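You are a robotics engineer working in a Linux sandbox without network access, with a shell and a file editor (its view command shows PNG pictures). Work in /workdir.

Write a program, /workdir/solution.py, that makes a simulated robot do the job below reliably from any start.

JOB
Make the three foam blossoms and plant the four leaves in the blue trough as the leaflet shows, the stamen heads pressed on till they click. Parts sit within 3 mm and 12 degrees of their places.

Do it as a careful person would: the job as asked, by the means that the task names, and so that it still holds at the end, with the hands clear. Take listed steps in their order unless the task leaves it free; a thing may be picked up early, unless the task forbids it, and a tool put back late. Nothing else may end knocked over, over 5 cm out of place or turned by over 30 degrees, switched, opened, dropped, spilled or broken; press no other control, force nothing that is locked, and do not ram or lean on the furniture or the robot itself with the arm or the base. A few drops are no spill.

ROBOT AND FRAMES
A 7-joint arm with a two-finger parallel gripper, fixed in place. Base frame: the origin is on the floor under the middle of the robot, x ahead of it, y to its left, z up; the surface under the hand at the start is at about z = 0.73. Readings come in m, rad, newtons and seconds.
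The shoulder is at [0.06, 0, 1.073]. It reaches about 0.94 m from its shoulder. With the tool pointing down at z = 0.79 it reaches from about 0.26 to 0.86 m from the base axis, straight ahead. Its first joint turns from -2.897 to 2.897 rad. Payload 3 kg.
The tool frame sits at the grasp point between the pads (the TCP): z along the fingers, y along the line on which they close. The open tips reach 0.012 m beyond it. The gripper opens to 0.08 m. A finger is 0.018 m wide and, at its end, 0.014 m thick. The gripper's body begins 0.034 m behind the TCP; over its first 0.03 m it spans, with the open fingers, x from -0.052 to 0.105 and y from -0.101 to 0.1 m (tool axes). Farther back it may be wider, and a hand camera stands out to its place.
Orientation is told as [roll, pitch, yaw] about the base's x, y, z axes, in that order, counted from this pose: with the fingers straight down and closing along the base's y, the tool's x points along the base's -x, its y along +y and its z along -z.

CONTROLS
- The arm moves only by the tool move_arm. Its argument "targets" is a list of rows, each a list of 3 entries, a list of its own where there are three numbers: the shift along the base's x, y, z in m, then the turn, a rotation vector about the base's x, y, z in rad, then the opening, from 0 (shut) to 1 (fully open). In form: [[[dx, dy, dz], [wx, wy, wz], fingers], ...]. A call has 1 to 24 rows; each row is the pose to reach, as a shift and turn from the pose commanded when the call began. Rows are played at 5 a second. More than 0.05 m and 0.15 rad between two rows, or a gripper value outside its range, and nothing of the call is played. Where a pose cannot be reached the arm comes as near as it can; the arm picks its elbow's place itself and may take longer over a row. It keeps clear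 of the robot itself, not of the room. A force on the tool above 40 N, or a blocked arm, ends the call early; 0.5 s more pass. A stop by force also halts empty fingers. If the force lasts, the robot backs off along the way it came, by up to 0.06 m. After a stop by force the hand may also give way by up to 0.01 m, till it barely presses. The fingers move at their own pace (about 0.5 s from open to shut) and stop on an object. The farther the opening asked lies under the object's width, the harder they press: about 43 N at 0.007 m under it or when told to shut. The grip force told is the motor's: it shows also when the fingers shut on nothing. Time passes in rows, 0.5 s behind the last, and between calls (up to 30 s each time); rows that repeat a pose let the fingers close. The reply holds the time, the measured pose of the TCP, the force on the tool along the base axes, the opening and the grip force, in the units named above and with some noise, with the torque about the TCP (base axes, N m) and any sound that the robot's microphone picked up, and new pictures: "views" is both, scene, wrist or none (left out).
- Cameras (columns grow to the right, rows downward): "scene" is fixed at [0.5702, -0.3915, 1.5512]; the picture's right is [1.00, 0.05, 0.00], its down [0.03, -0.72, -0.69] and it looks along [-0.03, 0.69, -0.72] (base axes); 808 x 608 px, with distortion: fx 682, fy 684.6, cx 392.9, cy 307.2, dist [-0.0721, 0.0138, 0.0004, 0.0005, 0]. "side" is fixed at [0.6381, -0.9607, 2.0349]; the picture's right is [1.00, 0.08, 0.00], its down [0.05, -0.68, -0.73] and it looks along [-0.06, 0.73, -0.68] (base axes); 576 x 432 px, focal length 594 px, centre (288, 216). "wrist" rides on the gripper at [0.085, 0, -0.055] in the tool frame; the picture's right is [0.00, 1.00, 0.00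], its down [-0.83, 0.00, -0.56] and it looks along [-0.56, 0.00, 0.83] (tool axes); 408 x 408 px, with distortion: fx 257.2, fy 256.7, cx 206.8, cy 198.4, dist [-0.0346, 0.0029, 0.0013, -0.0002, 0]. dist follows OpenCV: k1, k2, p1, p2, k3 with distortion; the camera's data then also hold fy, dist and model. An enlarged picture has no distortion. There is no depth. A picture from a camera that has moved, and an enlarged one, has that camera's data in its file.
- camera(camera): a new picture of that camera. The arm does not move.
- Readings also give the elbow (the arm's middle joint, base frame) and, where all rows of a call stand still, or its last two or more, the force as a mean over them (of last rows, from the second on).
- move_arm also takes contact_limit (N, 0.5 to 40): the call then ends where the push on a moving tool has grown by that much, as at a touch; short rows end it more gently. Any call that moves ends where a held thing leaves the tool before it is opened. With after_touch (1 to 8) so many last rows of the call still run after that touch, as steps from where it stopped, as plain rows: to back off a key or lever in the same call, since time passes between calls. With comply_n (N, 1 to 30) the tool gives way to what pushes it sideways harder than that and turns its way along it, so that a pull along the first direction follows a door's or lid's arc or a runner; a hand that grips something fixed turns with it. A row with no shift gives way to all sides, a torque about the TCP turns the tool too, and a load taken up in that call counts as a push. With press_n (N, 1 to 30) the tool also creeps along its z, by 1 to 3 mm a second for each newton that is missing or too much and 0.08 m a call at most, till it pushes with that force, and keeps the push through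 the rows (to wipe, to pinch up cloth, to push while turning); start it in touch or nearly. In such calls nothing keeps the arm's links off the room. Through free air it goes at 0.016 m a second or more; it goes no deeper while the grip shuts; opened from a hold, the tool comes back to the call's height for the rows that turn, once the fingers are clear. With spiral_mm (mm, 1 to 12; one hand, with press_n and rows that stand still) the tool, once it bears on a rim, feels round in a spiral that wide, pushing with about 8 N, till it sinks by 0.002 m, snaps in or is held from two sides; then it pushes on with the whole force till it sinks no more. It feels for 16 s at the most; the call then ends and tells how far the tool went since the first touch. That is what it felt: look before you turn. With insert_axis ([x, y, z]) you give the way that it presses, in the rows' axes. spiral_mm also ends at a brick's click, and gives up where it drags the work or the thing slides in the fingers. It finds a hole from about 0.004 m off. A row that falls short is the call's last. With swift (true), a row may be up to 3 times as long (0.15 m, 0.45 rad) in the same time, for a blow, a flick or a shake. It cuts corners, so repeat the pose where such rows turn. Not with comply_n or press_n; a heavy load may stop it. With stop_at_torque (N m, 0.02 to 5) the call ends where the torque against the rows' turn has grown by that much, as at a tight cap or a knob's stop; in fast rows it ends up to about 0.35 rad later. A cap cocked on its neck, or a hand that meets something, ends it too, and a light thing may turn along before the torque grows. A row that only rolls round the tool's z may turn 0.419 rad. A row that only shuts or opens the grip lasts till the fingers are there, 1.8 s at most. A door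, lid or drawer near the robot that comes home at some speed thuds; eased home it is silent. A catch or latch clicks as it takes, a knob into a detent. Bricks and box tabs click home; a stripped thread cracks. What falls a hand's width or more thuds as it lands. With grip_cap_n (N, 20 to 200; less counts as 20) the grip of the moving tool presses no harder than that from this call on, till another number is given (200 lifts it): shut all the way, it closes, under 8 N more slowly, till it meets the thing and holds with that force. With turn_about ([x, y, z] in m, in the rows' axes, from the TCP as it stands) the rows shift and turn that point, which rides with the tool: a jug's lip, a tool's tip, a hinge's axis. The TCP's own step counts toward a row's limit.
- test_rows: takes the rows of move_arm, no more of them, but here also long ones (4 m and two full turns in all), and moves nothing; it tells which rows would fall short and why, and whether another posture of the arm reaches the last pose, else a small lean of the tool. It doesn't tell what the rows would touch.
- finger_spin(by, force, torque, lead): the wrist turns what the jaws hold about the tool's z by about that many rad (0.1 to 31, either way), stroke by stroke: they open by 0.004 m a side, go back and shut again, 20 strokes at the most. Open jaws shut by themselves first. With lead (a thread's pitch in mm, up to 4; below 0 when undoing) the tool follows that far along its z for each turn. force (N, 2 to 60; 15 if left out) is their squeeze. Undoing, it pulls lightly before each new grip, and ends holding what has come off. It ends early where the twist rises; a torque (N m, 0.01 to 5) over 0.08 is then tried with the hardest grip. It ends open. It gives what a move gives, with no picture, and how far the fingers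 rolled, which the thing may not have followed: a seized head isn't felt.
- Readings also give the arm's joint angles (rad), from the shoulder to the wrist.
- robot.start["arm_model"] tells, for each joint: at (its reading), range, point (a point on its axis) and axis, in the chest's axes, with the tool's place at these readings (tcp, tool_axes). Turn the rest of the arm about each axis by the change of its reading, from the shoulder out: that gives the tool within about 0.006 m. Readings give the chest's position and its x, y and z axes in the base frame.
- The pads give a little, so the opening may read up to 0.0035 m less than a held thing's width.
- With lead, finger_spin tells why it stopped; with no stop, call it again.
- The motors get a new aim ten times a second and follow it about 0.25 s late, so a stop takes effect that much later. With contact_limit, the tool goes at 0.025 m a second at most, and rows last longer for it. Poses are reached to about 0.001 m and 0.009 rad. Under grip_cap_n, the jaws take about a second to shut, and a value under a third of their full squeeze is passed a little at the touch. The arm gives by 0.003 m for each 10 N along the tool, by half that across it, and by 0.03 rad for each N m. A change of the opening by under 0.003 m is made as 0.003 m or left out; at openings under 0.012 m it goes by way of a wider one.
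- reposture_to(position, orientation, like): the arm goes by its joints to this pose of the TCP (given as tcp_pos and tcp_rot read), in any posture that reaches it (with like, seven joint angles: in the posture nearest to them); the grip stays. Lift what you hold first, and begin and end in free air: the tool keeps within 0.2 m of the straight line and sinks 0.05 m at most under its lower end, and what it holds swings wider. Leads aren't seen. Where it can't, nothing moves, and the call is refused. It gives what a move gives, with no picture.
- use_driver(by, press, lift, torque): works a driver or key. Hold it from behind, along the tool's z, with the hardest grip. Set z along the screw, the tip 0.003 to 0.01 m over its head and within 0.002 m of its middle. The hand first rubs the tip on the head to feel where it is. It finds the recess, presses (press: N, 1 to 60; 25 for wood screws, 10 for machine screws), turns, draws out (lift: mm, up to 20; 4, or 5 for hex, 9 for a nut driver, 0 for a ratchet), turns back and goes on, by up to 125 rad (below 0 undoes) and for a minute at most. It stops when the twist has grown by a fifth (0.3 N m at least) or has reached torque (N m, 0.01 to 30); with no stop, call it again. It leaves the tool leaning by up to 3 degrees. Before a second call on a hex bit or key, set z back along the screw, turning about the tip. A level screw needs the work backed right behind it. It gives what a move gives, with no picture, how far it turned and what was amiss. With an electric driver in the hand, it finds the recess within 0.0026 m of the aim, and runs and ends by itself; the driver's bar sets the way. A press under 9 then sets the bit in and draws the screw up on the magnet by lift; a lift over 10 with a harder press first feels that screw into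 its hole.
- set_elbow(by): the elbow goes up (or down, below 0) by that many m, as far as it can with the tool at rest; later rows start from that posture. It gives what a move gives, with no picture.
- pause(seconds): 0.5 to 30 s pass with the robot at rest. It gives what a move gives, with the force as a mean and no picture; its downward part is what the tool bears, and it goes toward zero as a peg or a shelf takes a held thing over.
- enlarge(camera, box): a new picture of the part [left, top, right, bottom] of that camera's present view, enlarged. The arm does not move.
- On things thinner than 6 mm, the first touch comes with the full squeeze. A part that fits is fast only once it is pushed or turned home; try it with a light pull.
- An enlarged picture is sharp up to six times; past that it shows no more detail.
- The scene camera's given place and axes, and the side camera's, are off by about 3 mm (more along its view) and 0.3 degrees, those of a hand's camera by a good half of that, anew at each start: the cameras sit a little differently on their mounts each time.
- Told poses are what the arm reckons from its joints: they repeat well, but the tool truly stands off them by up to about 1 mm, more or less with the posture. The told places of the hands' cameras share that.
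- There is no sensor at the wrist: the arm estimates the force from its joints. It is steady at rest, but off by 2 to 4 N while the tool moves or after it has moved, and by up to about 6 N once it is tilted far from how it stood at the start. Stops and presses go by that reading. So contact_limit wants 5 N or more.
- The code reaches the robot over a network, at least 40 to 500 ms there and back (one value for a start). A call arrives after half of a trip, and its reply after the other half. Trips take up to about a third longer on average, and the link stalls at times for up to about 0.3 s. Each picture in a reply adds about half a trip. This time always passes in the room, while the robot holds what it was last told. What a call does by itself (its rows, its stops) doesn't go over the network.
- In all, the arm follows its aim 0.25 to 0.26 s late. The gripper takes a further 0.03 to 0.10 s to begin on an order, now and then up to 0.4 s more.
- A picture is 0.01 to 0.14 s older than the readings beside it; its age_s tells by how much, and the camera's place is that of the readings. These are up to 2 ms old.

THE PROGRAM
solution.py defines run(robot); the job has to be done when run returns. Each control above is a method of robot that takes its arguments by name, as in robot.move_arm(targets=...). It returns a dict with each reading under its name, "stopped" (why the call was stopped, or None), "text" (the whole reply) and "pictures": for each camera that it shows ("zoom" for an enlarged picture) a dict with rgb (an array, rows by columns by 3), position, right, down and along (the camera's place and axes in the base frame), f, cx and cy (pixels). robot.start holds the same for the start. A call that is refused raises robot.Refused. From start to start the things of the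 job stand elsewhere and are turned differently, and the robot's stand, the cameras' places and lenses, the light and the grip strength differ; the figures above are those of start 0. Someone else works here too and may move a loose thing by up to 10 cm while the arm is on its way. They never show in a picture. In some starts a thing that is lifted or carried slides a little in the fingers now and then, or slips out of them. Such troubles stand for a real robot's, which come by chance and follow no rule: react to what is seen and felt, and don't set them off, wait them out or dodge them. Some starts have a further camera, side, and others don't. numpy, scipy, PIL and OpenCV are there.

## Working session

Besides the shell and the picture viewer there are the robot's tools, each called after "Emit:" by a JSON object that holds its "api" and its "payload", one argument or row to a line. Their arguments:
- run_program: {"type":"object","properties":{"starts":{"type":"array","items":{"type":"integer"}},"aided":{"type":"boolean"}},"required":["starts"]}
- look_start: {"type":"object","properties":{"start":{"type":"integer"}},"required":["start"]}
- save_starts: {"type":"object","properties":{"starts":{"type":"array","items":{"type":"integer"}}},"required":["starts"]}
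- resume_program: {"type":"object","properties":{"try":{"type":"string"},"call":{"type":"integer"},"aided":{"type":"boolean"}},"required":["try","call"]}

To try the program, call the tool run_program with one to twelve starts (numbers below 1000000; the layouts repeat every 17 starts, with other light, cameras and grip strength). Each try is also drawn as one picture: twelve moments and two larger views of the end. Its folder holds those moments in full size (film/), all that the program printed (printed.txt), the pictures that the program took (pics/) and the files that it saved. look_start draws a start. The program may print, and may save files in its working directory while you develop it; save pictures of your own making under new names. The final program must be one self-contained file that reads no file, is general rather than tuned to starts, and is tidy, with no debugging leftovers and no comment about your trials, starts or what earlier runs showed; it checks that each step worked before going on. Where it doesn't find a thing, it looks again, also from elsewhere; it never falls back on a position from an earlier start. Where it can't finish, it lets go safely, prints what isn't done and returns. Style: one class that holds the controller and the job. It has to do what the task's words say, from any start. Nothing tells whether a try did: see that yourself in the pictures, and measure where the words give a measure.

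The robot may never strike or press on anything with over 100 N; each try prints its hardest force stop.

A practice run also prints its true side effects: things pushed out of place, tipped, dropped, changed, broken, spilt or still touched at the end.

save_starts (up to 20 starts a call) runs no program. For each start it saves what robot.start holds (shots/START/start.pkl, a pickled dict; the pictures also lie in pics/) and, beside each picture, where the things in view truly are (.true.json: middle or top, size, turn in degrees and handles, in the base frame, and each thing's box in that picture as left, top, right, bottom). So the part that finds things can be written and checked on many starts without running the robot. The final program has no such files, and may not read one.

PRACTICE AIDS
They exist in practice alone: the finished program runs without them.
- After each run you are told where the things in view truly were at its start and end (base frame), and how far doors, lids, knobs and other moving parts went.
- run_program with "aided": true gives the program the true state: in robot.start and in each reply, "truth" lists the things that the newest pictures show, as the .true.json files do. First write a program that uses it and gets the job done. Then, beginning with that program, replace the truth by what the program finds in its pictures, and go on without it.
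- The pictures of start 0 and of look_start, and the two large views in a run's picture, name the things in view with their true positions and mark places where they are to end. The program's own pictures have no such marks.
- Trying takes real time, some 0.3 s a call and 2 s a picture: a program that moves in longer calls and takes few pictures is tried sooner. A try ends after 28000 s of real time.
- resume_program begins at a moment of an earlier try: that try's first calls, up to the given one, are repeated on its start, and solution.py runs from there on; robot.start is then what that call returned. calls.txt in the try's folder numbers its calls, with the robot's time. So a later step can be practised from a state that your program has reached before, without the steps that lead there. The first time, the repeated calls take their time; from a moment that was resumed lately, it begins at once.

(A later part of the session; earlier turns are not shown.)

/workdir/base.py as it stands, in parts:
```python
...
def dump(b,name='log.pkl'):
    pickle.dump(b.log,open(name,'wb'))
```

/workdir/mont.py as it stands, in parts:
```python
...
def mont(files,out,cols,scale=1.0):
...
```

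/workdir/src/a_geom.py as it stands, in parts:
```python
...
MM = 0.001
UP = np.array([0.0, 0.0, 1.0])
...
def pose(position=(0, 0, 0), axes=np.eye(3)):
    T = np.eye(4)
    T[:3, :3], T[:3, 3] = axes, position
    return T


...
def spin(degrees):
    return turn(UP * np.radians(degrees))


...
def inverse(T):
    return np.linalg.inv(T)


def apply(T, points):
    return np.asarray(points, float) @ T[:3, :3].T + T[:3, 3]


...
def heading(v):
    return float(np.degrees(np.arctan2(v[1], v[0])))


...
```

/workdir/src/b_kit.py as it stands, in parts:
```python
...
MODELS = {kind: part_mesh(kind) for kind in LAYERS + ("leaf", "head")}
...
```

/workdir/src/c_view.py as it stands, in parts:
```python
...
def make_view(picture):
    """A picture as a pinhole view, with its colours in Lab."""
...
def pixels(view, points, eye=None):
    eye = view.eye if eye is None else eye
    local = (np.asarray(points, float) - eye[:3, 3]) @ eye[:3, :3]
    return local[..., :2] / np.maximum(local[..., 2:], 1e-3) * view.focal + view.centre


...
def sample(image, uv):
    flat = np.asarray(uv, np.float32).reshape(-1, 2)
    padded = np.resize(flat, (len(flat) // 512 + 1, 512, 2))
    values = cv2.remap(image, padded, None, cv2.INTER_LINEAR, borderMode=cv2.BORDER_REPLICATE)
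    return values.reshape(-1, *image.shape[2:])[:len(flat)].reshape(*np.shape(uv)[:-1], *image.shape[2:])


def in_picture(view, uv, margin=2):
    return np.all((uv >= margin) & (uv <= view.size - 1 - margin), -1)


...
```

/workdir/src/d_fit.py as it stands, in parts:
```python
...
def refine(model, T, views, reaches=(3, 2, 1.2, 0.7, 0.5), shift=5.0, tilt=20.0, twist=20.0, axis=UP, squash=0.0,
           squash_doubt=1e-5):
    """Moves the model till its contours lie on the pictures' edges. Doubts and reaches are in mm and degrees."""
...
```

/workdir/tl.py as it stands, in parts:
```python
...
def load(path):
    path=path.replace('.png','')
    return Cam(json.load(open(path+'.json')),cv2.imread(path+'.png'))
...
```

```bash
cd /workdir; cat src/a_geom.py src/b_kit.py
```

```text
"""Builds the foam blossom kit: leaves, calyxes, petal layers and stamen heads, in the leaflet's order."""
from types import SimpleNamespace as Record

import cv2
import numpy as np
from scipy.optimize import least_squares
from scipy.spatial.transform import Rotation

MM = 0.001
UP = np.array([0.0, 0.0, 1.0])


# ---------------------------------------------------------------- poses (4 x 4 matrices)

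def unit(v):
    v = np.asarray(v, float)
    return v / np.maximum(np.linalg.norm(v, axis=-1, keepdims=True), 1e-12)


def pose(position=(0, 0, 0), axes=np.eye(3)):
    T = np.eye(4)
    T[:3, :3], T[:3, 3] = axes, position
    return T


def turn(vector):
    return pose(axes=cv2.Rodrigues(np.asarray(vector, float))[0])


def spin(degrees):
    return turn(UP * np.radians(degrees))


def shifted(T, shift):
    return pose(shift) @ T


def nudged(T, step):
    """T shifted by step[:3] and turned about its own origin by step[3:6], in the outer frame."""
    return pose(T[:3, 3] + step[:3], turn(step[3:6])[:3, :3] @ T[:3, :3])


def inverse(T):
    return np.linalg.inv(T)


def apply(T, points):
    return np.asarray(points, float) @ T[:3, :3].T + T[:3, 3]


def rotation_between(A, B):
    return Rotation.from_matrix(B[:3, :3] @ A[:3, :3].T).as_rotvec()


def distance(A, B):
    return float(np.linalg.norm(A[:3, 3] - B[:3, 3]))


def angle(a, b):
    return float(np.degrees(np.arccos(np.clip(unit(a) @ unit(b), -1, 1))))


def heading(v):
    return float(np.degrees(np.arctan2(v[1], v[0])))


def bearing(degrees):
    return np.array([np.cos(np.radians(degrees)), np.sin(np.radians(degrees)), 0.0])


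def wrapped(degrees, period=360.0):
    return (degrees + period / 2) % period - period / 2


def frame(z, x):
    """Axes with the given z, and x as near to the given one as can be."""
    z = unit(z)
    y = unit(np.cross(z, x))
    return np.column_stack([np.cross(y, z), y, z])


# ---------------------------------------------------------------- meshes (built in mm)

def grid_faces(rows, columns, closed):
    i, j = np.meshgrid(np.arange(rows - 1), np.arange(columns - (not closed)), indexing="ij")
    a, b = (i * columns + j).ravel(), (i * columns + (j + 1) % columns).ravel()
    return np.concatenate([np.column_stack([a, b, b + columns]), np.column_stack([a, b + columns, a + columns])])


def surface(points, closed=False):
    points = np.asarray(points, float)
    return points.reshape(-1, 3), grid_faces(*points.shape[:2], closed)


def lathe(profile, at=(0, 0), sides=20):
    """The solid of revolution of (radius, height) pairs."""
    a = np.linspace(0, 2 * np.pi, sides, endpoint=False)
    rings = [np.column_stack([at[0] + max(r, 0.01) * np.cos(a), at[1] + max(r, 0.01) * np.sin(a), z + 0 * a])
             for r, z in profile]
    return surface(rings, closed=True)


def mesh(pieces, spacing, crease=35):
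    """Joins pieces, and lays sample points along all edges that could show as a contour."""
    starts = np.cumsum([0] + [len(v) for v, _ in pieces])
    vertices = np.concatenate([v for v, _ in pieces]) * MM
    faces = np.concatenate([f + s for (_, f), s in zip(pieces, starts)])
    corners = vertices[faces]
    normals = unit(np.cross(corners[:, 1] - corners[:, 0], corners[:, 2] - corners[:, 0]) * 1e9)
    sides = {}
    for index, face in enumerate(faces):
        for k in range(3):
            sides.setdefault(tuple(sorted((face[k], face[k - 1]))), []).append(index)
    ends, beside = np.array(list(sides)), np.array([(f[0], f[-1]) for f in sides.values()])
    bend = np.sum(normals[beside[:, 0]] * normals[beside[:, 1]], 1)
    sharp = (beside[:, 0] == beside[:, 1]) | (bend < np.cos(np.radians(crease)))
    length = np.linalg.norm(vertices[ends[:, 1]] - vertices[ends[:, 0]], axis=1) / MM
    count = np.ceil(length / spacing).astype(int) * (length > 0.1) * (sharp | (bend < 0.99999))
    edge = np.repeat(np.arange(len(ends)), count)
    share = np.concatenate([(np.arange(n) + 0.5) / n for n in count if n])[:, None]
    first, second = vertices[ends[edge, 0]], vertices[ends[edge, 1]]
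    return Record(vertices=vertices, faces=faces, normals=normals, points=first + (second - first) * share,
                  tangents=unit(second - first), beside=beside[edge], sharp=sharp[edge],
                  ends=ends[edge], share=share)


# ---------------------------------------------------------------- the kit (mm)
# The trough's frame: origin in the middle of the soil, x along it to the right, y towards the leaflet.

HOLES = ((-125, -30), (-45, -30), (45, -30), (125, -30))
LEAF_HEADINGS = (-145, -105, -75, -35)
STEMS = ((-95, 22, 30), (0, 22, 48), (95, 22, 30))
PIN_LENGTH = 40.3
LAYERS = ("calyx", "large", "medium", "small")
LAYER_HEADINGS = dict(calyx=0, large=0, medium=36, small=0)
HUBS = dict(calyx=(7.55, 11.8), large=(6.2, 7.2), medium=(6.2, 7.2), small=(6.2, 7.2))
# A blade: its thickness, its cupping, and along its rib the radius, the height and the half width.
BLADES = dict(
    calyx=(0.6, 0.19, [(5.3, 9.7, 3.5), (7.1, 9.8, 4.5), (8.9, 9.7, 4.7), (11.2, 9.4, 4.0), (13.6, 9.0, 2.7),
                       (15.3, 8.6, 1.5), (16.5, 8.3, 0.6), (17.1, 8.1, 0.1)]),
    large=(0.95, 0.1, [(5.0, 1.3, 2.5), (9.3, 1.3, 6.5), (13.6, 1.8, 8.3), (19.2, 3.2, 10.1), (24.4, 5.8, 10.6),
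                       (27.6, 8.7, 8.4), (29.3, 11.1, 5.0), (30.0, 12.3, 0.6)]),
    medium=(0.95, 0.1, [(3.9, 0.9, 2.5), (8.0, 1.2, 5.3), (12.0, 1.9, 7.0), (17.1, 3.7, 8.8), (21.4, 6.9, 8.8),
                        (23.7, 10.3, 6.7), (24.5, 12.9, 4.1), (24.6, 14.2, 0.6)]),
    small=(0.95, 0.12, [(3.6, 1.1, 2.0), (7.2, 1.1, 4.3), (10.8, 2.0, 5.8), (15.0, 4.5, 7.3), (18.1, 8.2, 6.9),
                        (19.6, 11.5, 5.1), (20.0, 14.0, 3.2), (20.1, 15.2, 0.4)]),
    leaf=(0.8, 0.16, [(1.1, 9.5, 2.5), (8.3, 14.1, 9.1), (15.9, 17.8, 12.9), (26.6, 21.6, 13.6), (37.7, 23.8, 10.2),
                      (46.2, 24.4, 5.9), (51.9, 24.2, 2.3), (54.7, 24.0, 0.3)]))


def blade(kind, degrees=0):
    thickness, cupping, stations = BLADES[kind]
    radius, height, half = np.array(stations).T[:, :, None]
    slope = np.arctan2(np.gradient(height, axis=0), np.gradient(radius, axis=0))
    across = np.array([-1, -0.5, 0, 0.5, 1, 1, 0.5, 0, -0.5, -1])
    lift = cupping * half * across ** 2 + np.repeat([0.5, -0.5], 5) * thickness
    points = np.dstack([radius - np.sin(slope) * lift, half * across, height + np.cos(slope) * lift])
    return surface(apply(spin(degrees), points), closed=True)


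def part_mesh(kind):
    if kind == "leaf":
        return mesh([lathe([(0, -16), (1.55, -16), (3, -14), (3, 0), (6, 0), (6, 17), (4, 20), (0, 20)], sides=16),
                     blade(kind)], 1.5)
    if kind == "head":
        return mesh([lathe([(2.2, 1), (3.2, 0), (5.6, 0), (6.1, 0.5), (6.1, 8.2), (5.6, 10.9), (4.9, 10.9),
                            (7.6, 21), (7.2, 22.6), (3.6, 24), (0, 24.7)])], 1.0)
    radius, height = HUBS[kind]
    hub = lathe([(2.18, 0), (radius, 0), (radius, height), (2.18, height), (2.18, 0)])
    return mesh([hub] + [blade(kind, 72 * k) for k in range(5)], 1.5)


def trough_mesh():
    def outline(length, width, radius, z):
        return [(sx * (length - radius) + radius * np.cos(a), sy * (width - radius) + radius * np.sin(a), z)
                for k, (sx, sy) in enumerate([(1, 1), (-1, 1), (-1, -1), (1, -1)])
                for a in (np.linspace(0, 1, 5) + k) * np.pi / 2]
    pieces = [surface([outline(147, 50, 12, -40), outline(147, 50, 12, 0), outline(142.8, 45.8, 7.9, 0)], closed=True),
              surface([outline(142.8, 45.8, 7.9, -0.01), outline(0.04, 0.04, 0.02, -0.01)], closed=True)]
    pieces += [lathe([(5.25, 0), (3.2, 0)], hole, 16) for hole in HOLES]
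    pieces += [lathe([(2.9, 0), (2.9, z - 5), (5.6, z), (1.75, z), (1.75, z + PIN_LENGTH - 2), (0.4, z + PIN_LENGTH)],
                     (x, y), 12) for x, y, z in STEMS]
    return mesh(pieces, 3)


MODELS = {kind: part_mesh(kind) for kind in LAYERS + ("leaf", "head")}
MODELS["trough"] = trough_mesh()
```

```bash
cd /workdir; cat src/c_view.py src/d_fit.py
```

```text
# ---------------------------------------------------------------- pictures

def make_view(picture):
    """A picture as a pinhole view, with its colours in Lab."""
    rgb = np.ascontiguousarray(picture["rgb"])
    focal = np.array([picture["f"], picture.get("fy", picture["f"])], float)
    centre = np.array([picture["cx"], picture["cy"]], float) - 0.5
    if "dist" in picture:
        matrix = np.array([[focal[0], 0, centre[0]], [0, focal[1], centre[1]], [0, 0, 1]])
        maps = cv2.initUndistortRectifyMap(matrix, np.array(picture["dist"], float), None, matrix,
                                           rgb.shape[1::-1], cv2.CV_32FC1)
        rgb = cv2.remap(rgb, *maps, cv2.INTER_CUBIC, borderMode=cv2.BORDER_REPLICATE)
    axes = Rotation.from_matrix(np.column_stack([picture[k] for k in ("right", "down", "along")])).as_matrix()
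    told = pose(picture["position"], axes)
    lab = cv2.cvtColor(cv2.GaussianBlur(rgb.astype(np.float32) / 255, (0, 0), 0.7), cv2.COLOR_RGB2Lab)
    return Record(rgb=rgb, lab=lab, focal=focal, centre=centre, told=told, eye=told, size=np.array(rgb.shape[1::-1]),
                  blind=np.zeros(rgb.shape[:2], np.uint8))


def pixels(view, points, eye=None):
    eye = view.eye if eye is None else eye
    local = (np.asarray(points, float) - eye[:3, 3]) @ eye[:3, :3]
    return local[..., :2] / np.maximum(local[..., 2:], 1e-3) * view.focal + view.centre


def rays(view, uv):
    flat = (np.asarray(uv, float) - view.centre) / view.focal
    return unit(np.concatenate([flat, np.ones_like(flat[..., :1])], -1) @ view.eye[:3, :3].T)


def at_height(view, uv, z):
    ray = rays(view, uv)
    return view.eye[:3, 3] + ray * (z - view.eye[2, 3]) / np.minimum(ray[..., 2:], -1e-3)


def sample(image, uv):
    flat = np.asarray(uv, np.float32).reshape(-1, 2)
    padded = np.resize(flat, (len(flat) // 512 + 1, 512, 2))
    values = cv2.remap(image, padded, None, cv2.INTER_LINEAR, borderMode=cv2.BORDER_REPLICATE)
    return values.reshape(-1, *image.shape[2:])[:len(flat)].reshape(*np.shape(uv)[:-1], *image.shape[2:])


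def in_picture(view, uv, margin=2):
    return np.all((uv >= margin) & (uv <= view.size - 1 - margin), -1)


def silhouette(view, model, T):
    mask = np.zeros(view.blind.shape, np.uint8)
    uv = np.clip(pixels(view, apply(T, model.vertices)), -2000, 3000)
    for triangle in np.round(uv[model.faces] * 8).astype(np.int32):
        cv2.fillConvexPoly(mask, triangle, 1, shift=3)
    return mask


def contour(view, model, T):
    """The model's sample points that show as edges: their numbers, pixels and normals in the picture."""
    eye = apply(inverse(T), view.eye[:3, 3])
    corners = model.vertices[model.faces] - eye
    facing = np.sum(model.normals * corners[:, 0], 1) < 0
    index = np.flatnonzero(model.sharp | (facing[model.beside[:, 0]] != facing[model.beside[:, 1]]))
    uv = pixels(view, apply(T, model.points[index]))
    keep = in_picture(view, uv)
    keep &= sample(view.blind, uv) == 0
    index, uv = index[keep], uv[keep]
    sight = model.points[index] - eye
    walls = np.cross(corners, np.roll(corners, 1, 1))
    volume = np.sum(walls[:, 0] * corners[:, 1], 1)
    weights = np.einsum("pk,fck->cpf", sight, walls / np.where(np.abs(volume) < 1e-18, 1e-18, volume)[:, None, None],
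                        optimize=True)
    nearer = 1 + 0.5 * MM / np.linalg.norm(sight, axis=1, keepdims=True)
    hidden = np.any((weights.min(0) > 1e-4) & (weights.sum(0) > nearer), 1)
    index, uv = index[~hidden], uv[~hidden]
    along = unit(pixels(view, apply(T, model.points[index] + model.tangents[index] * 1e-4)) - uv)
    return index, uv, np.column_stack([along[:, 1], -along[:, 0]])


def nearest_edges(view, uv, normals, reach):
    """How far along each normal the best colour edge lies (pixels), and how strong it is."""
    reach = int(np.ceil(reach))
    steps = np.arange(-reach - 2, reach + 3)
    line = uv[:, None] + steps[None, :, None] * normals[:, None]
    side = normals[:, None, ::-1] * [1.2, -1.2]
    colours = (sample(view.lab, line - side) + sample(view.lab, line) + sample(view.lab, line + side)) / 3
    slope = np.linalg.norm((colours[:, 2:] - colours[:, :-2]) * [0.7, 1, 1], axis=2)
    middle = slope[:, 1:-1]
    peaks = (middle >= slope[:, :-2]) & (middle >= slope[:, 2:])
    merit = peaks * np.sqrt(middle) * np.exp(-0.5 * (steps[2:-2] / (0.6 * reach)) ** 2)
    best, rows = merit.argmax(1), np.arange(len(uv))
    before, peak, after = slope[rows, best], slope[rows, best + 1], slope[rows, best + 2]
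    fraction = 0.5 * (before - after) / np.minimum(before - 2 * peak + after, -1e-6)
    return best - reach + np.clip(fraction, -0.5, 0.5), peak * peaks[rows, best]


# ---------------------------------------------------------------- fitting models to pictures

def squashed(T, axis, share):
    """T with the thing squeezed by that share along the axis, about its own origin."""
    return pose(T[:3, 3], (np.eye(3) - share * np.outer(axis, axis)) @ T[:3, :3])


def edge_equations(view, model, T, reach):
    """For each edge point seen: the point, its pixel's gradient, the miss in pixels and a weight."""
    index, uv, normals = contour(view, model, T)
    points = apply(T, model.points[index])
    if not len(index):
        return points, points, np.zeros(0), np.zeros(0), 1.0
    local = apply(inverse(view.eye), points)
    scaled = normals * view.focal / local[:, 2:]
    gradient = np.column_stack([scaled, -np.sum(scaled * local[:, :2], 1) / local[:, 2]]) @ view.eye[:3, :3].T
    reach = max(2.0, reach * view.focal[0] / np.median(local[:, 2]))
    miss, strength = nearest_edges(view, uv, normals, reach)
    return points, gradient, miss, np.clip((strength - 1) / 8, 0, 1), reach


def robust_step(jacobian, miss, weight, scale, stiffness, offset):
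    """Least squares that discounts stray edges, with a pull of offset + step towards nil."""
    step = np.zeros(jacobian.shape[1])
    for widen in (4, 2, 1.4, 1, 1, 1):
        trust = jacobian.T * (weight / (1 + ((miss - jacobian @ step) / (scale * widen)) ** 2))
        step = np.linalg.solve(trust @ jacobian + np.diag(stiffness), trust @ miss - stiffness * offset)
    return step


def refine(model, T, views, reaches=(3, 2, 1.2, 0.7, 0.5), shift=5.0, tilt=20.0, twist=20.0, axis=UP, squash=0.0,
           squash_doubt=1e-5):
    """Moves the model till its contours lie on the pictures' edges. Doubts and reaches are in mm and degrees."""
    doubt = np.r_[np.ones(3) * shift * MM, np.radians([tilt, tilt, twist]), squash_doubt]
    offset = np.zeros(7)
    for reach in reaches:
        rows = []
        for view in views:
            points, gradient, miss, weight, span = edge_equations(view, model, squashed(T, axis, squash), reach * MM)
            arm = points - T[:3, 3]
            jacobian = np.column_stack([gradient, np.cross(arm, gradient), -(gradient @ axis) * (arm @ axis)])
            rows.append((jacobian, miss, weight * 0.2, np.full(len(miss), max(0.5, span / 5))))
        step = robust_step(*map(np.concatenate, zip(*rows)), doubt ** -2.0, offset)
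        offset += step
        T, squash = nudged(T, step), squash + step[6]
    return Record(pose=T, squash=squash, fit=edge_fit(model, squashed(T, axis, squash), views))


def edge_fit(model, T, views):
    """The share of the model's contour that lies on an edge."""
    hits = []
    for view in views:
        _, _, miss, weight, _ = edge_equations(view, model, T, 0.0)
        hits.append((np.abs(miss) < 1.3) * np.minimum(1, 3 * weight))
    hits = np.concatenate(hits)
    return float(hits.sum() / max(len(hits), 30))
```

```bash
cd /workdir; cat xbase.py; cat dev.py; cat t1.py; cat mont.py last.sh
```

```text
import pickle,sys
np.set_printoptions(precision=4,suppress=True,linewidth=170)
R0=np.diag([-1.,1.,-1.])
DOWN=pose(axes=R0)
def read_pose(r): return pose(r['tcp_pos'],Rotation.from_euler('xyz',r['tcp_rot']).as_matrix()@R0)
TR=pose([.6101,.4413,.7763])@spin(-45.05)
MOUNT=nudged(np.eye(4),np.array([-1.3,.7,.7,-1.3,-3.4,-.6])*1e-3)
_log=open('log.txt','w')
def log(*a): print(*a,file=_log,flush=True)
class X:
    def __init__(s,robot):
        s.r=robot; s.last=robot.start; s.T=read_pose(robot.start); s.g=min(0.08,robot.start['grip_width']); s.n=0
        s.cam=pose([0.085,0,-0.055],Rotation.from_matrix(np.array([[0,1,0],[-0.8263,0,-0.5632],[-0.5632,0,0.8263]]).T).as_matrix())
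        s.pics=[]
    def go(s,T=None,g=None,step=0.045,astep=0.14,hold=0,**kw):
        T=s.T if T is None else T; g=s.g if g is None else g
        while True:
            w=rotation_between(s.T,T); d=T[:3,3]-s.T[:3,3]
            n=max(1,int(np.ceil(max(np.linalg.norm(d)/step,np.linalg.norm(w)/astep))))
            m=min(n,24-hold)
            rows=[[list(d*(i+1)/n),list(w*(i+1)/n),float(np.clip(g/0.08,0,1))] for i in range(m)]
            if m==n: rows+=[rows[-1]]*hold
            r=s.r.move_arm(targets=rows,**kw); s.last=r; s.g=g
            extra=[l for l in r['text'].split('\n') if not l.startswith(('time_s','tcp_','wrist_','grip_w','finger_f','joint','elbow','chest','mean f'))]
            if extra: log('   TEXT',extra)
            if r['stopped'] or 'out of reach' in r['text']:
                s.T=read_pose(r); return r
            s.T=nudged(s.T,np.r_[d,w]*m/n)
            if m==n: return r
    def up(s,dz,**kw): return s.go(shifted(s.T,[0,0,dz]),**kw)
    def to(s,T,z=0.92,**kw):
        if s.T[2,3]<z: s.up(z-s.T[2,3])
        s.go(shifted(T,[0,0,max(0,z-T[2,3])])); return s.go(T,**kw)
    def brief(s,tag=''):
        r=s.last; log(tag,'p%s w%.4f f%.1f F%s mean%s'%(r['tcp_pos'],r['grip_width'],r['finger_force'],r['wrist_force'],r.get('mean force')))
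    def zoom(s,P,rad):
        eye=s.T@s.cam; q=apply(inverse(eye),P); x=q[:2]/q[2]; r2=x@x; u=x*(1-0.0346*r2+0.0029*r2*r2)*257+[206.8,198.4]
        h=int(np.clip(rad/q[2]*257,34,204)); u=np.clip(u,h,408-h).astype(int)
        v=make_view(s.r.enlarge(camera='wrist',box=[int(u[0]-h),int(u[1]-h),int(u[0]+h),int(u[1]+h)])['pictures']['zoom'])
        v.eye=v.told@MOUNT; v.tool=v.told@inverse(s.cam); return v
    def scene(s,P,h=60):
        c=s.r.start['pictures']['scene']; v=make_view(c); u=pixels(v,P); x=(u-v.centre)/v.focal; r2=x@x; u=x*(1+c['dist'][0]*r2+c['dist'][1]*r2*r2)*v.focal+v.centre
        u=np.clip(u,h,[808-h,608-h]).astype(int)
        v=make_view(s.r.enlarge(camera='scene',box=[int(u[0]-h),int(u[1]-h),int(u[0]+h),int(u[1]+h)])['pictures']['zoom']); s.show(v,[]); return v
    def show(s,v,items,tag=''):
        im=v.rgb[...,::-1].copy()
        for m,T in items:
            for u in contour(v,m,T)[1][::2]: cv2.circle(im,tuple(np.round(u*8).astype(int).tolist()),5,(0,0,255),-1,cv2.LINE_AA,3)
        im=cv2.resize(im,(408,408)) if im.shape[0]!=408 else im
        cv2.putText(im,'%d %s'%(s.n,tag),(4,16),0,0.5,(255,255,255),1); cv2.imwrite('d%03d.png'%s.n,im); s.n+=1
    def fit(s,kind,T,tag='',held=False,rad=0.036,**kw):
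        v=s.zoom(apply(T,[0.015*(kind=='leaf'),0,.007]),rad); ax=v.tool[:3,1]
        r=refine(MODELS[kind],T,[v],reaches=(4,3,2,1.2,.7,.5),axis=ax,squash_doubt=0.1 if held else 1e-5,**kw); r.tool=v.tool
        s.show(v,[(MODELS[kind],squashed(r.pose,ax,r.squash))],tag); return r
def desc(T): return 'xyz%s yaw%.1f tilt%.1f'%(np.round(T[:3,3]/MM,1),heading(T[:3,0]),angle(T[:3,2],UP))
import glob,pickle,sys,time,json
import os
for _f in sorted(glob.glob('/workdir/src/[a-y]_*.py')): exec(compile(open(_f).read(),_f,'exec'))
np.set_printoptions(precision=4,suppress=True,linewidth=170)
from mont import mont
def vfile(path):
    path=path.replace('.png',''); d=json.load(open(path+'.json')); d['rgb']=cv2.imread(path+'.png')[...,::-1]; return make_view(d)
def draw(view,items,scale=1,col=None):
    im=cv2.resize(view.rgb[...,::-1].copy(),None,fx=scale,fy=scale,interpolation=cv2.INTER_CUBIC)
    for k,(m,T) in enumerate(items):
        i,uv,n=contour(view,m,T)
        for u in uv:
            cv2.circle(im,tuple(np.round(((u+.5)*scale-.5)*8).astype(int).tolist()),5,col or [(0,0,255),(255,0,255),(255,128,0)][k%3],-1,cv2.LINE_AA,3)
    return im
def shapefit(build,p0,groups,mount=None,fitmount=False,reaches=(12,8,5,4,3,3),fixed=(),posedof=None,viewshift=0,verbose=True,minstr=2.0,prior=1.0):
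    """groups: list of dict(T,views[,run]); build(p)->(pieces,spacing). mount: dict run->6vec"""
    names=[k for k in p0 if k not in fixed]; p=dict(p0); mount={k:np.array(v,float) for k,v in (mount or {0:np.zeros(6)}).items()}; mk=list(mount)
    posedof=posedof or [0,1,2,3,4,5]; nd=len(posedof)
    keys=sorted({getattr(v,'key',0) for g in groups for v in g['views']}); vs={k:np.zeros(3) for k in keys}
    def eye(v,m,s): return shifted(v.told@nudged(np.eye(4),m[getattr(v,'run',mk[0])]*1e-3),s[getattr(v,'key',0)]*1e-3)
    for reach in reaches:
        pcs,sp=build(p); M=mesh(pcs,sp); obs=[]
        for gi,g in enumerate(groups):
            for v in g['views']:
                v.eye=eye(v,mount,vs); i,uv,n=contour(v,M,g['T'])
                if len(i)<3: continue
                d,s=nearest_edges(v,uv,n,max(2,reach*min(1,v.focal[0]/900))); ok=s>minstr
                obs.append((gi,v,i[ok],n[ok],np.sum(n*uv,1)[ok]+d[ok],np.minimum(1,np.sqrt(s[ok]/10))))
        V0=M.vertices; J=[]
        for k in names:
            q=dict(p); q[k]+=0.01; J.append((np.concatenate([v for v,_ in build(q)[0]])*MM-V0)/0.01)
        J=np.array(J).reshape(len(names),*V0.shape)
        def unpack(x):
            a=len(names); dp=x[:a]; Ts=[]
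            for g in groups:
                s=np.zeros(6); s[posedof]=x[a:a+nd]; a+=nd; Ts.append(nudged(g['T'],s*[1e-3,1e-3,1e-3,1e-2,1e-2,1e-2]))
            m=dict(mount); s=dict(vs)
            if fitmount:
                for k in mk: m[k]=mount[k]+x[a:a+6]; a+=6
            if viewshift:
                for k in keys: s[k]=vs[k]+x[a:a+3]; a+=3
            return dp,Ts,m,s
        def res(x,sep=False):
            dp,Ts,m,s=unpack(x); V=V0+np.tensordot(dp,J,1) if names else V0; P=V[M.ends[:,0]]*(1-M.share)+V[M.ends[:,1]]*M.share
            r=[(np.sum(n*pixels(v,apply(Ts[gi],P[i]),eye(v,m,s)),1)-t)*w for gi,v,i,n,t,w in obs]
            if sep: return r
            r.append(x*0.3*prior)
            if viewshift: r.append(np.concatenate([s[k] for k in keys])/viewshift*1.0)
            return np.concatenate(r)
        nx=len(names)+nd*len(groups)+6*len(mk)*fitmount+3*len(keys)*bool(viewshift)
        x=np.zeros(nx); r=res(x); Jx=np.array([(res(x+1e-3*e)-r)/1e-3 for e in np.eye(nx)]).T; n0=sum(len(o[2]) for o in obs)
        for it in range(15):
            rr=r+Jx@x; w=1/(1+(rr/max(0.5,reach/6))**2); w[n0:]=1
            x=-np.linalg.solve((Jx.T*w)@Jx,(Jx.T*w)@r)
        dp,Ts,m2,s2=unpack(x); rs=res(x,True); mount,vs=m2,s2
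        for k,d in zip(names,dp): p[k]+=d
        for g,T in zip(groups,Ts): g['T']=T
        if verbose: print('reach',reach,'med',round(float(np.median(np.abs(np.concatenate(rs)))),3),len(np.concatenate(rs)))
    for g in groups:
        for v in g['views']: v.eye=eye(v,mount,vs)
    return p,mount,vs,mesh(*build(p))
def pr(p): print({k:round(float(v),2) for k,v in p.items()})
def run(robot):
    x=X(robot); sc=make_view(robot.start['pictures']['scene'])
    P=np.array([0.56,0.15,0.98]); al=unit(P-sc.eye[:3,3]); z=unit(-UP-al*(al@-UP)); y=unit(np.cross(z,al))
    out=[]
    x.go(pose([0.5,0.2,1.0],R0),g=0.03)
    for a in (0,90,180,-90):
        T=pose(P,frame(z,-al))@spin(a)
        r=robot.reposture_to(position=list(P),orientation=list(Rotation.from_matrix(T[:3,:3]@R0.T).as_euler('xyz'))); x.T=read_pose(r); x.last=r; log(r['text'])
        v=x.scene(P-z*0.06,130); out.append((v,x.T,r['joint angles'],r['grip_width']))
        v=x.scene(P-z*0.16,280); out.append((v,x.T,r['joint angles'],r['grip_width']))
    for g in (0.08,0.04,0.012):
        x.go(g=g,hold=3); v=x.zoom(x.T[:3,3],g/2+0.02); out.append((v,v.tool,0,x.last['grip_width']))
    pickle.dump(out,open('out.pkl','wb'))
import sys, cv2, numpy as np
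def mont(files,out,cols,scale=1.0):
    ims=[cv2.imread(f) if isinstance(f,str) else f for f in files]
    ims=[cv2.resize(i,None,fx=scale,fy=scale,interpolation=cv2.INTER_AREA if scale<1 else cv2.INTER_CUBIC) for i in ims]
    h=max(i.shape[0] for i in ims); w=max(i.shape[1] for i in ims)
    rows=(len(ims)+cols-1)//cols
    M=np.zeros((rows*h,cols*w,3),np.uint8)
    for k,i in enumerate(ims):
        M[k//cols*h:k//cols*h+i.shape[0],k%cols*w:k%cols*w+i.shape[1]]=i
    cv2.imwrite(out,M)
if __name__=='__main__':
    mont(sys.argv[4:],sys.argv[1],int(sys.argv[2]),float(sys.argv[3]))
ls -d /workdir/runs/*/ | sort | tail -${1:-1}
```

```bash
cd /workdir; ls shots/0 shots/0/pics runs; python3 mont.py v/all.png 3 0.62 $(for i in 0 1 2 3 4 5 6 7 8; do ls shots/$i/pics/*scene.png; done); python3 mont.py v/all2.png 3 0.62 $(for i in 9 10 11 12 13 14 15 16; do ls shots/$i/pics/*scene.png; done)
```

```text
runs:
002_start0
003_start0
004_start0
005_start0
006_start0
007_start0
008_start0
009_start0
010_start0
011_start0
012_start0

shots/0:
pics
start.pkl

shots/0/pics:
000_scene.json
000_scene.png
000_scene.true.json
000_side.json
000_side.png
000_side.true.json
000_wrist.json
000_wrist.png
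000_wrist.true.json
```

View /workdir/v/all.png

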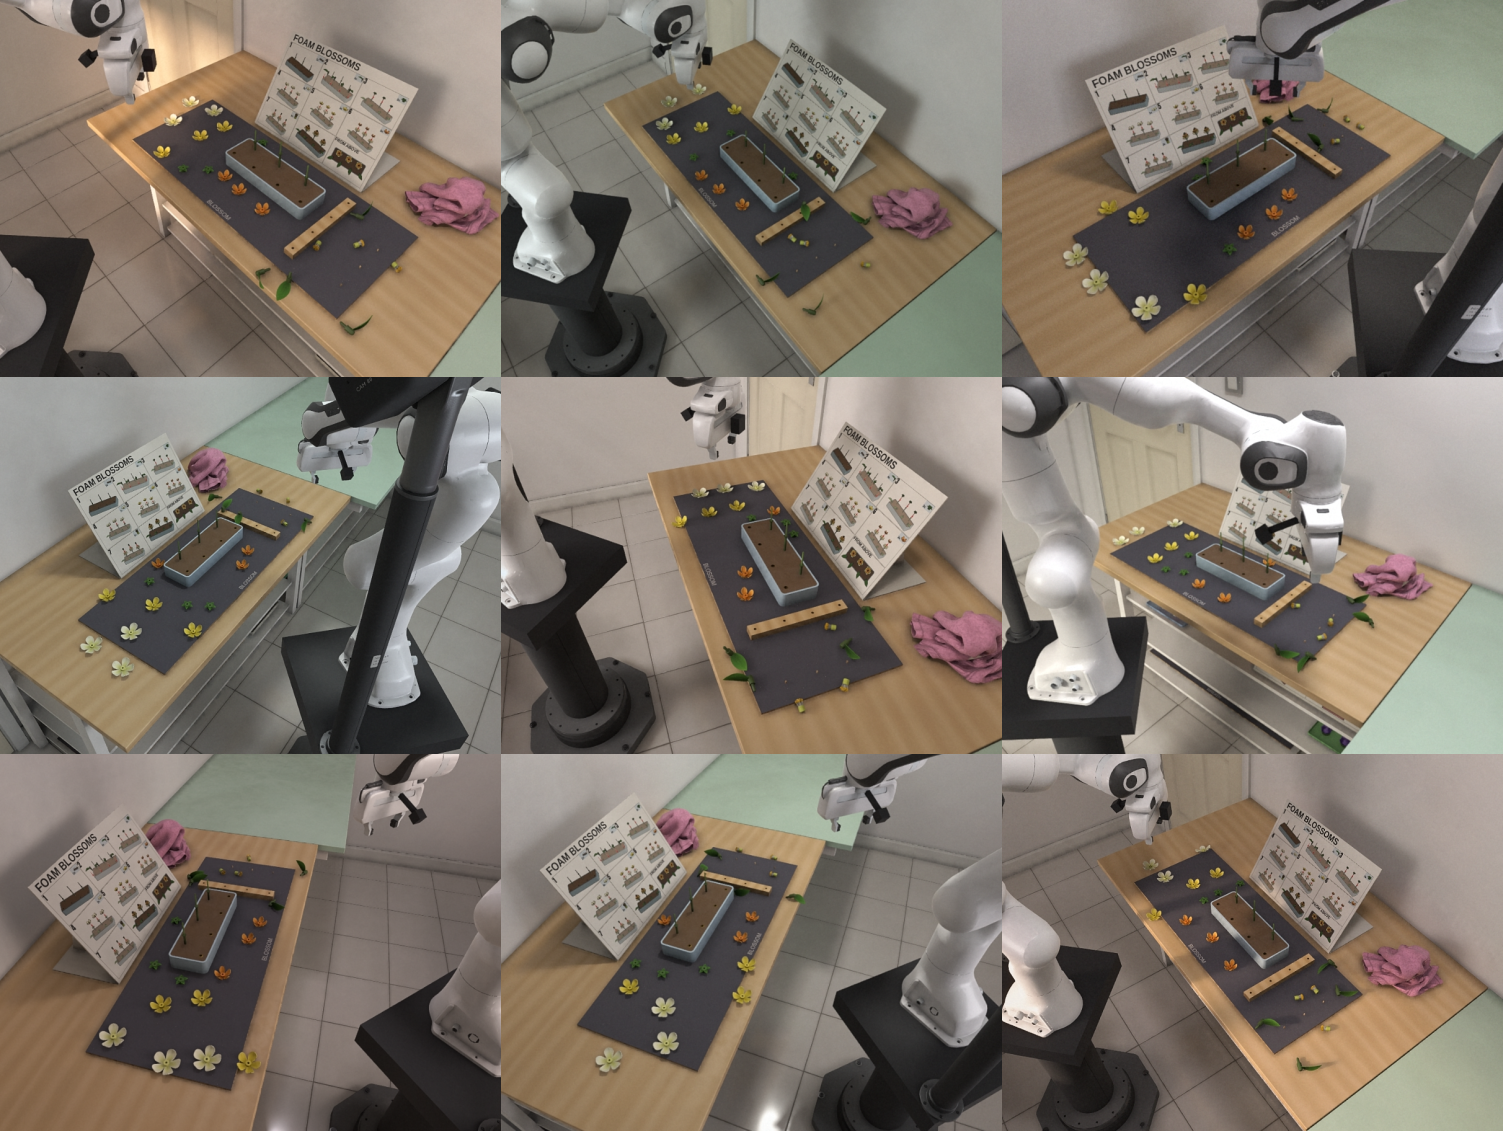

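View /workdir/v/all2.png

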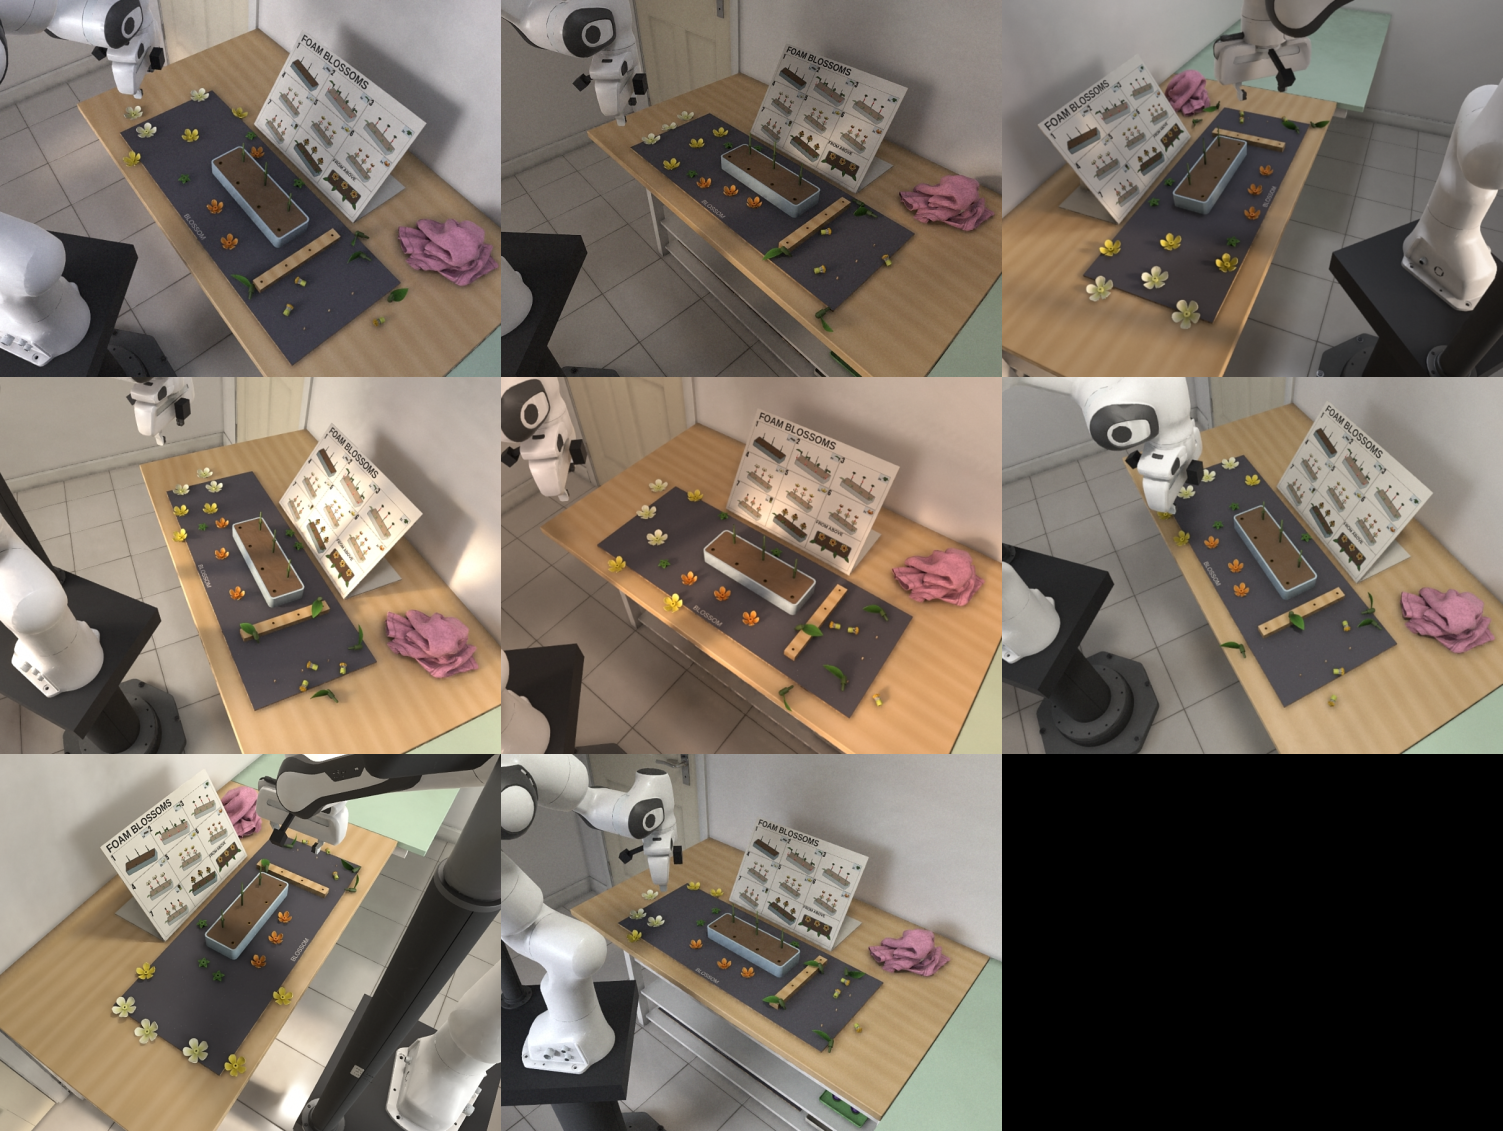

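```bash
cd /workdir; cat > chk2.py <<'E'
from dev import *
for i in range(17):
    s=pickle.load(open(f'shots/{i}/start.pkl','rb'))
    t=json.load(open(f'shots/{i}/pics/000_scene.true.json'))
    if i==0: print(json.dumps(t)[:1500]); print(s.keys()); print(s['text'][:3000])
    th=t if isinstance(t,list) else t.get('things',t)
    print(i,s['tcp_pos'],s['tcp_rot'],s['chest position'],list(s['pictures']),s['pictures']['scene']['position'],s['pictures']['scene']['f'],s['pictures']['wrist']['f'])
E
python3 chk2.py
```

```text
{"time_s": 0.0, "things": [{"name": "calyx", "centre": [0.358, 0.471, 0.742], "size": [0.031, 0.033, 0.012], "yaw": -120.0, "tilt": 0, "foot_top_z": [0.736, 0.748], "box": [286, 265, 304, 278]}, {"name": "large petal layer", "centre": [0.419, 0.75, 0.742], "size": [0.056, 0.057, 0.013], "yaw": -120.0, "tilt": 0, "foot_top_z": [0.736, 0.749], "box": [331, 169, 359, 187]}, {"name": "medium petal layer", "centre": [0.287, 0.539, 0.743], "size": [0.048, 0.049, 0.014], "yaw": 120.0, "tilt": 0, "foot_top_z": [0.736, 0.75], "box": [248, 235, 275, 255]}, {"name": "small petal layer", "centre": [0.478, 0.445, 0.744], "size": [0.039, 0.04, 0.015], "yaw": -141.0, "tilt": 0, "foot_top_z": [0.736, 0.751], "box": [352, 274, 375, 293]}, {"name": "calyx", "centre": [0.43, 0.472, 0.742], "size": [0.031, 0.033, 0.012], "yaw": 124.0, "tilt": 0, "foot_top_z": [0.736, 0.748], "box": [327, 267, 345, 280]}, {"name": "large petal layer", "centre": [0.295, 0.694, 0.742], "size": [0.056, 0.057, 0.013], "yaw": 26.0, "tilt": 0, "foot_top_z": [0.736, 0.749], "box": [264, 183, 293, 203]}, {"name": "medium petal layer", "centre": [0.392, 0.619, 0.743], "size": [0.048, 0.049, 0.014], "yaw": -11.0, "tilt": 0, "foot_top_z": [0.736, 0.75], "box": [310, 210, 336, 228]}, {"name": "small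 petal layer", "centre": [0.52, 0.397, 0.744], "size": [0.039, 0.04, 0.015], "yaw": 140.0, "tilt": 0, "foot_top_z": [0.736, 0.751], "box": [374, 295, 398, 315]}, {"name": "calyx", "centre": [0.583, 0.597, 0.742], "size": [0.031, 0
dict_keys(['stopped', 'text', 'time_s', 'tcp_pos', 'tcp_rot', 'wrist_force', 'wrist_torque', 'grip_width', 'finger_force', 'joint angles', 'elbow', 'chest position', 'chest axes', 'pictures', 'arm_model'])
time_s: 0.0
tcp_pos: [0.2908, 0.4108, 1.0478]
tcp_rot: [0.0, 0.0, 0.001]
wrist_force: [0.0, 0.0, 0.0]
wrist_torque: [0.0, 0.0, 0.0]
grip_width: 0.08
finger_force: 0.1
joint angles: [1.051, -0.201, 0.007, 2.358, 0.002, 0.984, 1.058]
elbow: [0.0679, 0.0159, 1.3991]
chest position: [0.0, 0.0001, 1.073]
chest axes: [[1.0, 0.0, 0.0], [0.0, 1.0, 0.0], [0.0, 0.0, 1.0]]
0 [0.2908, 0.4108, 1.0478] [0.0, 0.0, 0.001] [0.0, 0.0001, 1.073] ['scene', 'wrist', 'side'] [ 0.5702 -0.3915  1.5512] 682.0 257.2
1 [0.343, 0.4423, 1.052] [0.0, 0.0, 0.0] [0.0, -0.0001, 1.073] ['scene', 'wrist', 'side'] [ 0.6494 -0.608   1.8734] 767.0 257.2
2 [0.3822, 0.4089, 1.0067] [0.0, 0.0, 0.0] [-0.0, -0.0001, 1.0731] ['scene', 'wrist', 'side'] [-0.4661  0.4221  1.568 ] 729.6 257.2
3 [0.4496, 0.0197, 1.0373] [0.0, 0.004, 0.002] [-0.0, 0.0001, 1.0731] ['scene', 'wrist', 'side'] [-0.6077  0.4772  1.7334] 767.0 257.2
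4 [0.3948, 0.3965, 1.0051] [0.0, 0.0, 0.0] [-0.0002, 0.0, 1.0731] ['scene', 'wrist', 'side'] [ 0.8359 -0.4092  1.4413] 637.1 257.2
5 [0.5465, -0.0603, 1.0784] [0.0, -0.002, 0.002] [-0.0, 0.0001, 1.073] ['scene', 'wrist', 'side'] [ 0.3588 -0.8288  1.5784] 767.0 257.2
6 [0.4832, -0.0871, 0.9957] [0.0, 0.0, 0.0] [-0.0, -0.0001, 1.0728] ['scene', 'wrist', 'side'] [-0.1269  0.69    1.4593] 625.1 257.2
7 [0.4223, 0.0576, 1.0375] [0.0, 0.0, 0.0] [-0.0, -0.0001, 1.073] ['scene', 'wrist', 'side'] [-0.2796  0.6679  1.5484] 643.7 257.2
8 [0.2674, 0.4147, 1.0663] [0.0, -0.002, 0.002] [0.0001, -0.0, 1.0731] ['scene', 'wrist', 'side'] [ 0.696  -0.6096  1.8629] 767.0 257.2
9 [0.1442, 0.5093, 0.9985] [0.0, 0.0, 0.0] [0.0001, -0.0001, 1.0729] ['scene', 'wrist', 'side'] [ 0.5153 -0.2711  1.6811] 734.9 257.2
10 [0.2776, 0.3829, 0.9899] [0.0, 0.0, 0.0] [0.0002, 0.0, 1.0729] ['scene', 'wrist', 'side'] [ 0.5839 -0.435   1.44  ] 654.3 257.2
11 [0.3792, 0.3026, 1.0679] [0.0, 0.0, 0.0] [-0.0001, -0.0, 1.073] ['scene', 'wrist', 'side'] [-0.2981  0.6414  1.4487] 637.1 257.2
12 [0.0836, 0.5094, 1.0775] [0.0, 0.0, 0.0] [-0.0001, -0.0, 1.0729] ['scene', 'wrist', 'side'] [ 0.5922 -0.2053  1.5789] 622.8 257.2
13 [0.2103, 0.4123, 1.0597] [0.0, -0.002, 0.0] [0.0002, 0.0001, 1.073] ['scene', 'wrist', 'side'] [ 0.4831 -0.3461  1.6341] 705.3 257.2
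14 [0.3919, 0.286, 1.0316] [0.0, 0.0, 0.0] [-0.0, 0.0, 1.073] ['scene', 'wrist', 'side'] [ 0.7169 -0.2767  1.6369] 656.7 257.2
15 [0.245, 0.4864, 1.0419] [0.0, 0.0, 0.001] [0.0002, -0.0001, 1.0731] ['scene', 'wrist', 'side'] [-0.4225  0.197   1.6101] 650.2 257.2
16 [0.267, 0.3211, 1.0116] [-0.002, 0.0, 0.005] [0.0001, -0.0, 1.0731] ['scene', 'wrist', 'side'] [ 0.4008 -0.7711  1.6763] 767.0 257.2
```

```bash
cd /workdir; cat > src/e_find.py <<'E'


# ---------------------------------------------------------------- finding the trough

def from_above(view, T, bounds, cell):
    """The picture laid on the xy plane of T, within (left, right, near, far); rows run along y."""
    x, y = np.meshgrid(np.arange(*bounds[:2], cell), np.arange(*bounds[2:], cell))
    points = apply(T, np.dstack([x, y, 0 * x]))
    uv = pixels(view, points)
    return sample(view.lab, uv), in_picture(view, uv) & (sample(view.blind, uv) == 0), points


def trough_guesses(view, height, count=4):
    """Poses at which the picture shows a bluish, light rim round darker, browner soil; the best first."""
    cell = 3 * MM
    lab, seen, points = from_above(view, pose(UP * height), (-0.3, 1.2, -1.2, 1.2), cell)
    rim_like = (0.5 * lab[..., 0] - lab[..., 1] - lab[..., 2]) * seen
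    x, y = np.meshgrid(*[np.arange(-55, 56) * cell / MM] * 2)
    guesses = []
    for degrees in range(0, 180, 3):
        along, across = np.abs(apply(spin(-degrees), np.dstack([x, y, 0 * x]))[..., :2]).transpose(2, 0, 1)
        out = np.maximum(along - 145, across - 48)
        scores = []
        for side in ((along > across + 97), (along <= across + 97)):
            rim, soil = side & (np.abs(out) < 3), side & (out < -5) & (out > -17)
            scores.append(cv2.filter2D(rim_like, -1, (rim / rim.sum() - soil / soil.sum()).astype(np.float32)))
        score = np.minimum(*scores) + scores[1]
        best = np.unravel_index(score.argmax(), score.shape)
        guesses.append((score[best], pose(points[best]) @ spin(degrees)))
    guesses.sort(key=lambda guess: -guess[0])
    return [T if T[:2, 1] @ T[:2, 3] > 0 else T @ spin(180) for _, T in guesses[:count]]
E
cat > chk2.py <<'E'
from dev import *
ims=[];TRS={}
for i in range(17):
    s=pickle.load(open(f'shots/{i}/start.pkl','rb'))
    t=json.load(open(f'shots/{i}/pics/000_scene.true.json'))['things']
    v=make_view(s['pictures']['scene']); t0=time.time()
    g=trough_guesses(v,0.776)
    rs=[refine(MODELS['trough'],T,[v],reaches=(12,8,5,3,2),shift=20,tilt=0.3,twist=5) for T in g]
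    r=max(rs,key=lambda r:r.fit); T=r.pose; TRS[i]=T
    print(i,min(x['foot_top_z'][0] for x in t),np.round(T[:3,3],4),round(heading(T[:3,0]),1),[round(r.fit,2) for r in rs],np.round(apply(inverse(T),[0,0,0])/MM),round(time.time()-t0,1))
    x,y=np.meshgrid(np.arange(-.6,.6,.002),np.arange(.3,-.3,-.002)); P=apply(T,np.dstack([x,y,0*x-0.04]))
    im=np.ascontiguousarray(sample(v.rgb,pixels(v,P))[...,::-1])
    def px(x,y): return (int((x+600)/2),int((300-y)/2))
    cv2.rectangle(im,px(-410,-195),px(380,120),(0,0,255),1); cv2.rectangle(im,px(186,-149),px(214,91),(0,0,255),1); cv2.line(im,px(-210,138),px(210,138),(0,0,255),1);cv2.line(im,px(-590,-255),px(590,-255),(0,0,255),1)
    for y in (20,-50,-120): cv2.circle(im,px(335,y),4,(0,0,255),1)
    cv2.putText(im,str(i),(4,16),0,0.6,(255,255,255),2); ims.append(im)
mont(ims,'v/a.png',3,1.0); pickle.dump(TRS,open('troughs.pkl','wb'))
E
python3 chk2.py
```

```text
0 0.721 [0.6106 0.4393 0.7658] -44.8 [0.97, 0.97, 0.97, 0.97] [-124. -739. -768.] 1.6
1 0.711 [0.5332 0.3799 0.7779] -44.9 [0.91, 0.91, 0.91, 0.91] [-108. -643. -780.] 1.6
2 0.72 [0.365  0.4869 0.773 ] -44.8 [0.9, 0.9, 0.9, 0.9] [  85. -601. -774.] 1.6
3 0.703 [0.5496 0.3745 0.7748] -45.0 [0.97, 0.97, 0.97, 0.34] [-124. -652. -776.] 1.5
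4 0.718 [0.5773 0.3355 0.7789] -45.2 [0.89, 0.89, 0.89, 0.89] [-170. -644. -780.] 1.5
5 0.696 [0.4334 0.4126 0.7678] -45.1 [0.94, 0.94, 0.94, 0.23] [ -14. -594. -771.] 1.5
6 0.718 [0.6131 0.3689 0.7784] -45.3 [0.95, 0.95, 0.95, 0.95] [-167. -694. -780.] 1.5
7 0.684 [0.5484 0.4371 0.7705] -45.2 [0.97, 0.97, 0.97, 0.97] [ -76. -696. -772.] 1.5
8 0.703 [0.5345 0.3769 0.7776] -44.8 [0.92, 0.92, 0.92, 0.21] [-113. -643. -779.] 1.5
9 0.718 [0.434  0.4136 0.7688] -45.2 [0.9, 0.9, 0.9, 0.12] [ -13. -597. -770.] 1.5
10 0.699 [0.6106 0.4454 0.7714] -45.1 [0.92, 0.92, 0.92, 0.92] [-116. -744. -774.] 1.6
11 0.721 [0.5471 0.374  0.7741] -44.6 [0.96, 0.96, 0.96, 0.96] [-126. -648. -776.] 1.7
12 0.71 [0.3593 0.4791 0.7666] -45.0 [0.89, 0.89, 0.89, 0.89] [  84. -590. -769.] 1.6
13 0.708 [0.6043 0.3612 0.777 ] -44.7 [0.91, 0.91, 0.91, 0.91] [-176. -678. -780.] 1.6
14 0.721 [0.5849 0.4159 0.7747] -45.2 [0.96, 0.97, 0.96, 0.05] [-119. -708. -775.] 1.7
15 0.712 [0.2218 0.5964 0.7727] 0.2 [0.9, 0.9, 0.89, 0.9] [-223. -594. -774.] 1.8
16 0.708 [0.511  0.3464 0.7753] -45.2 [0.89, 0.89, 0.89, 0.27] [-114. -604. -777.] 1.7
```

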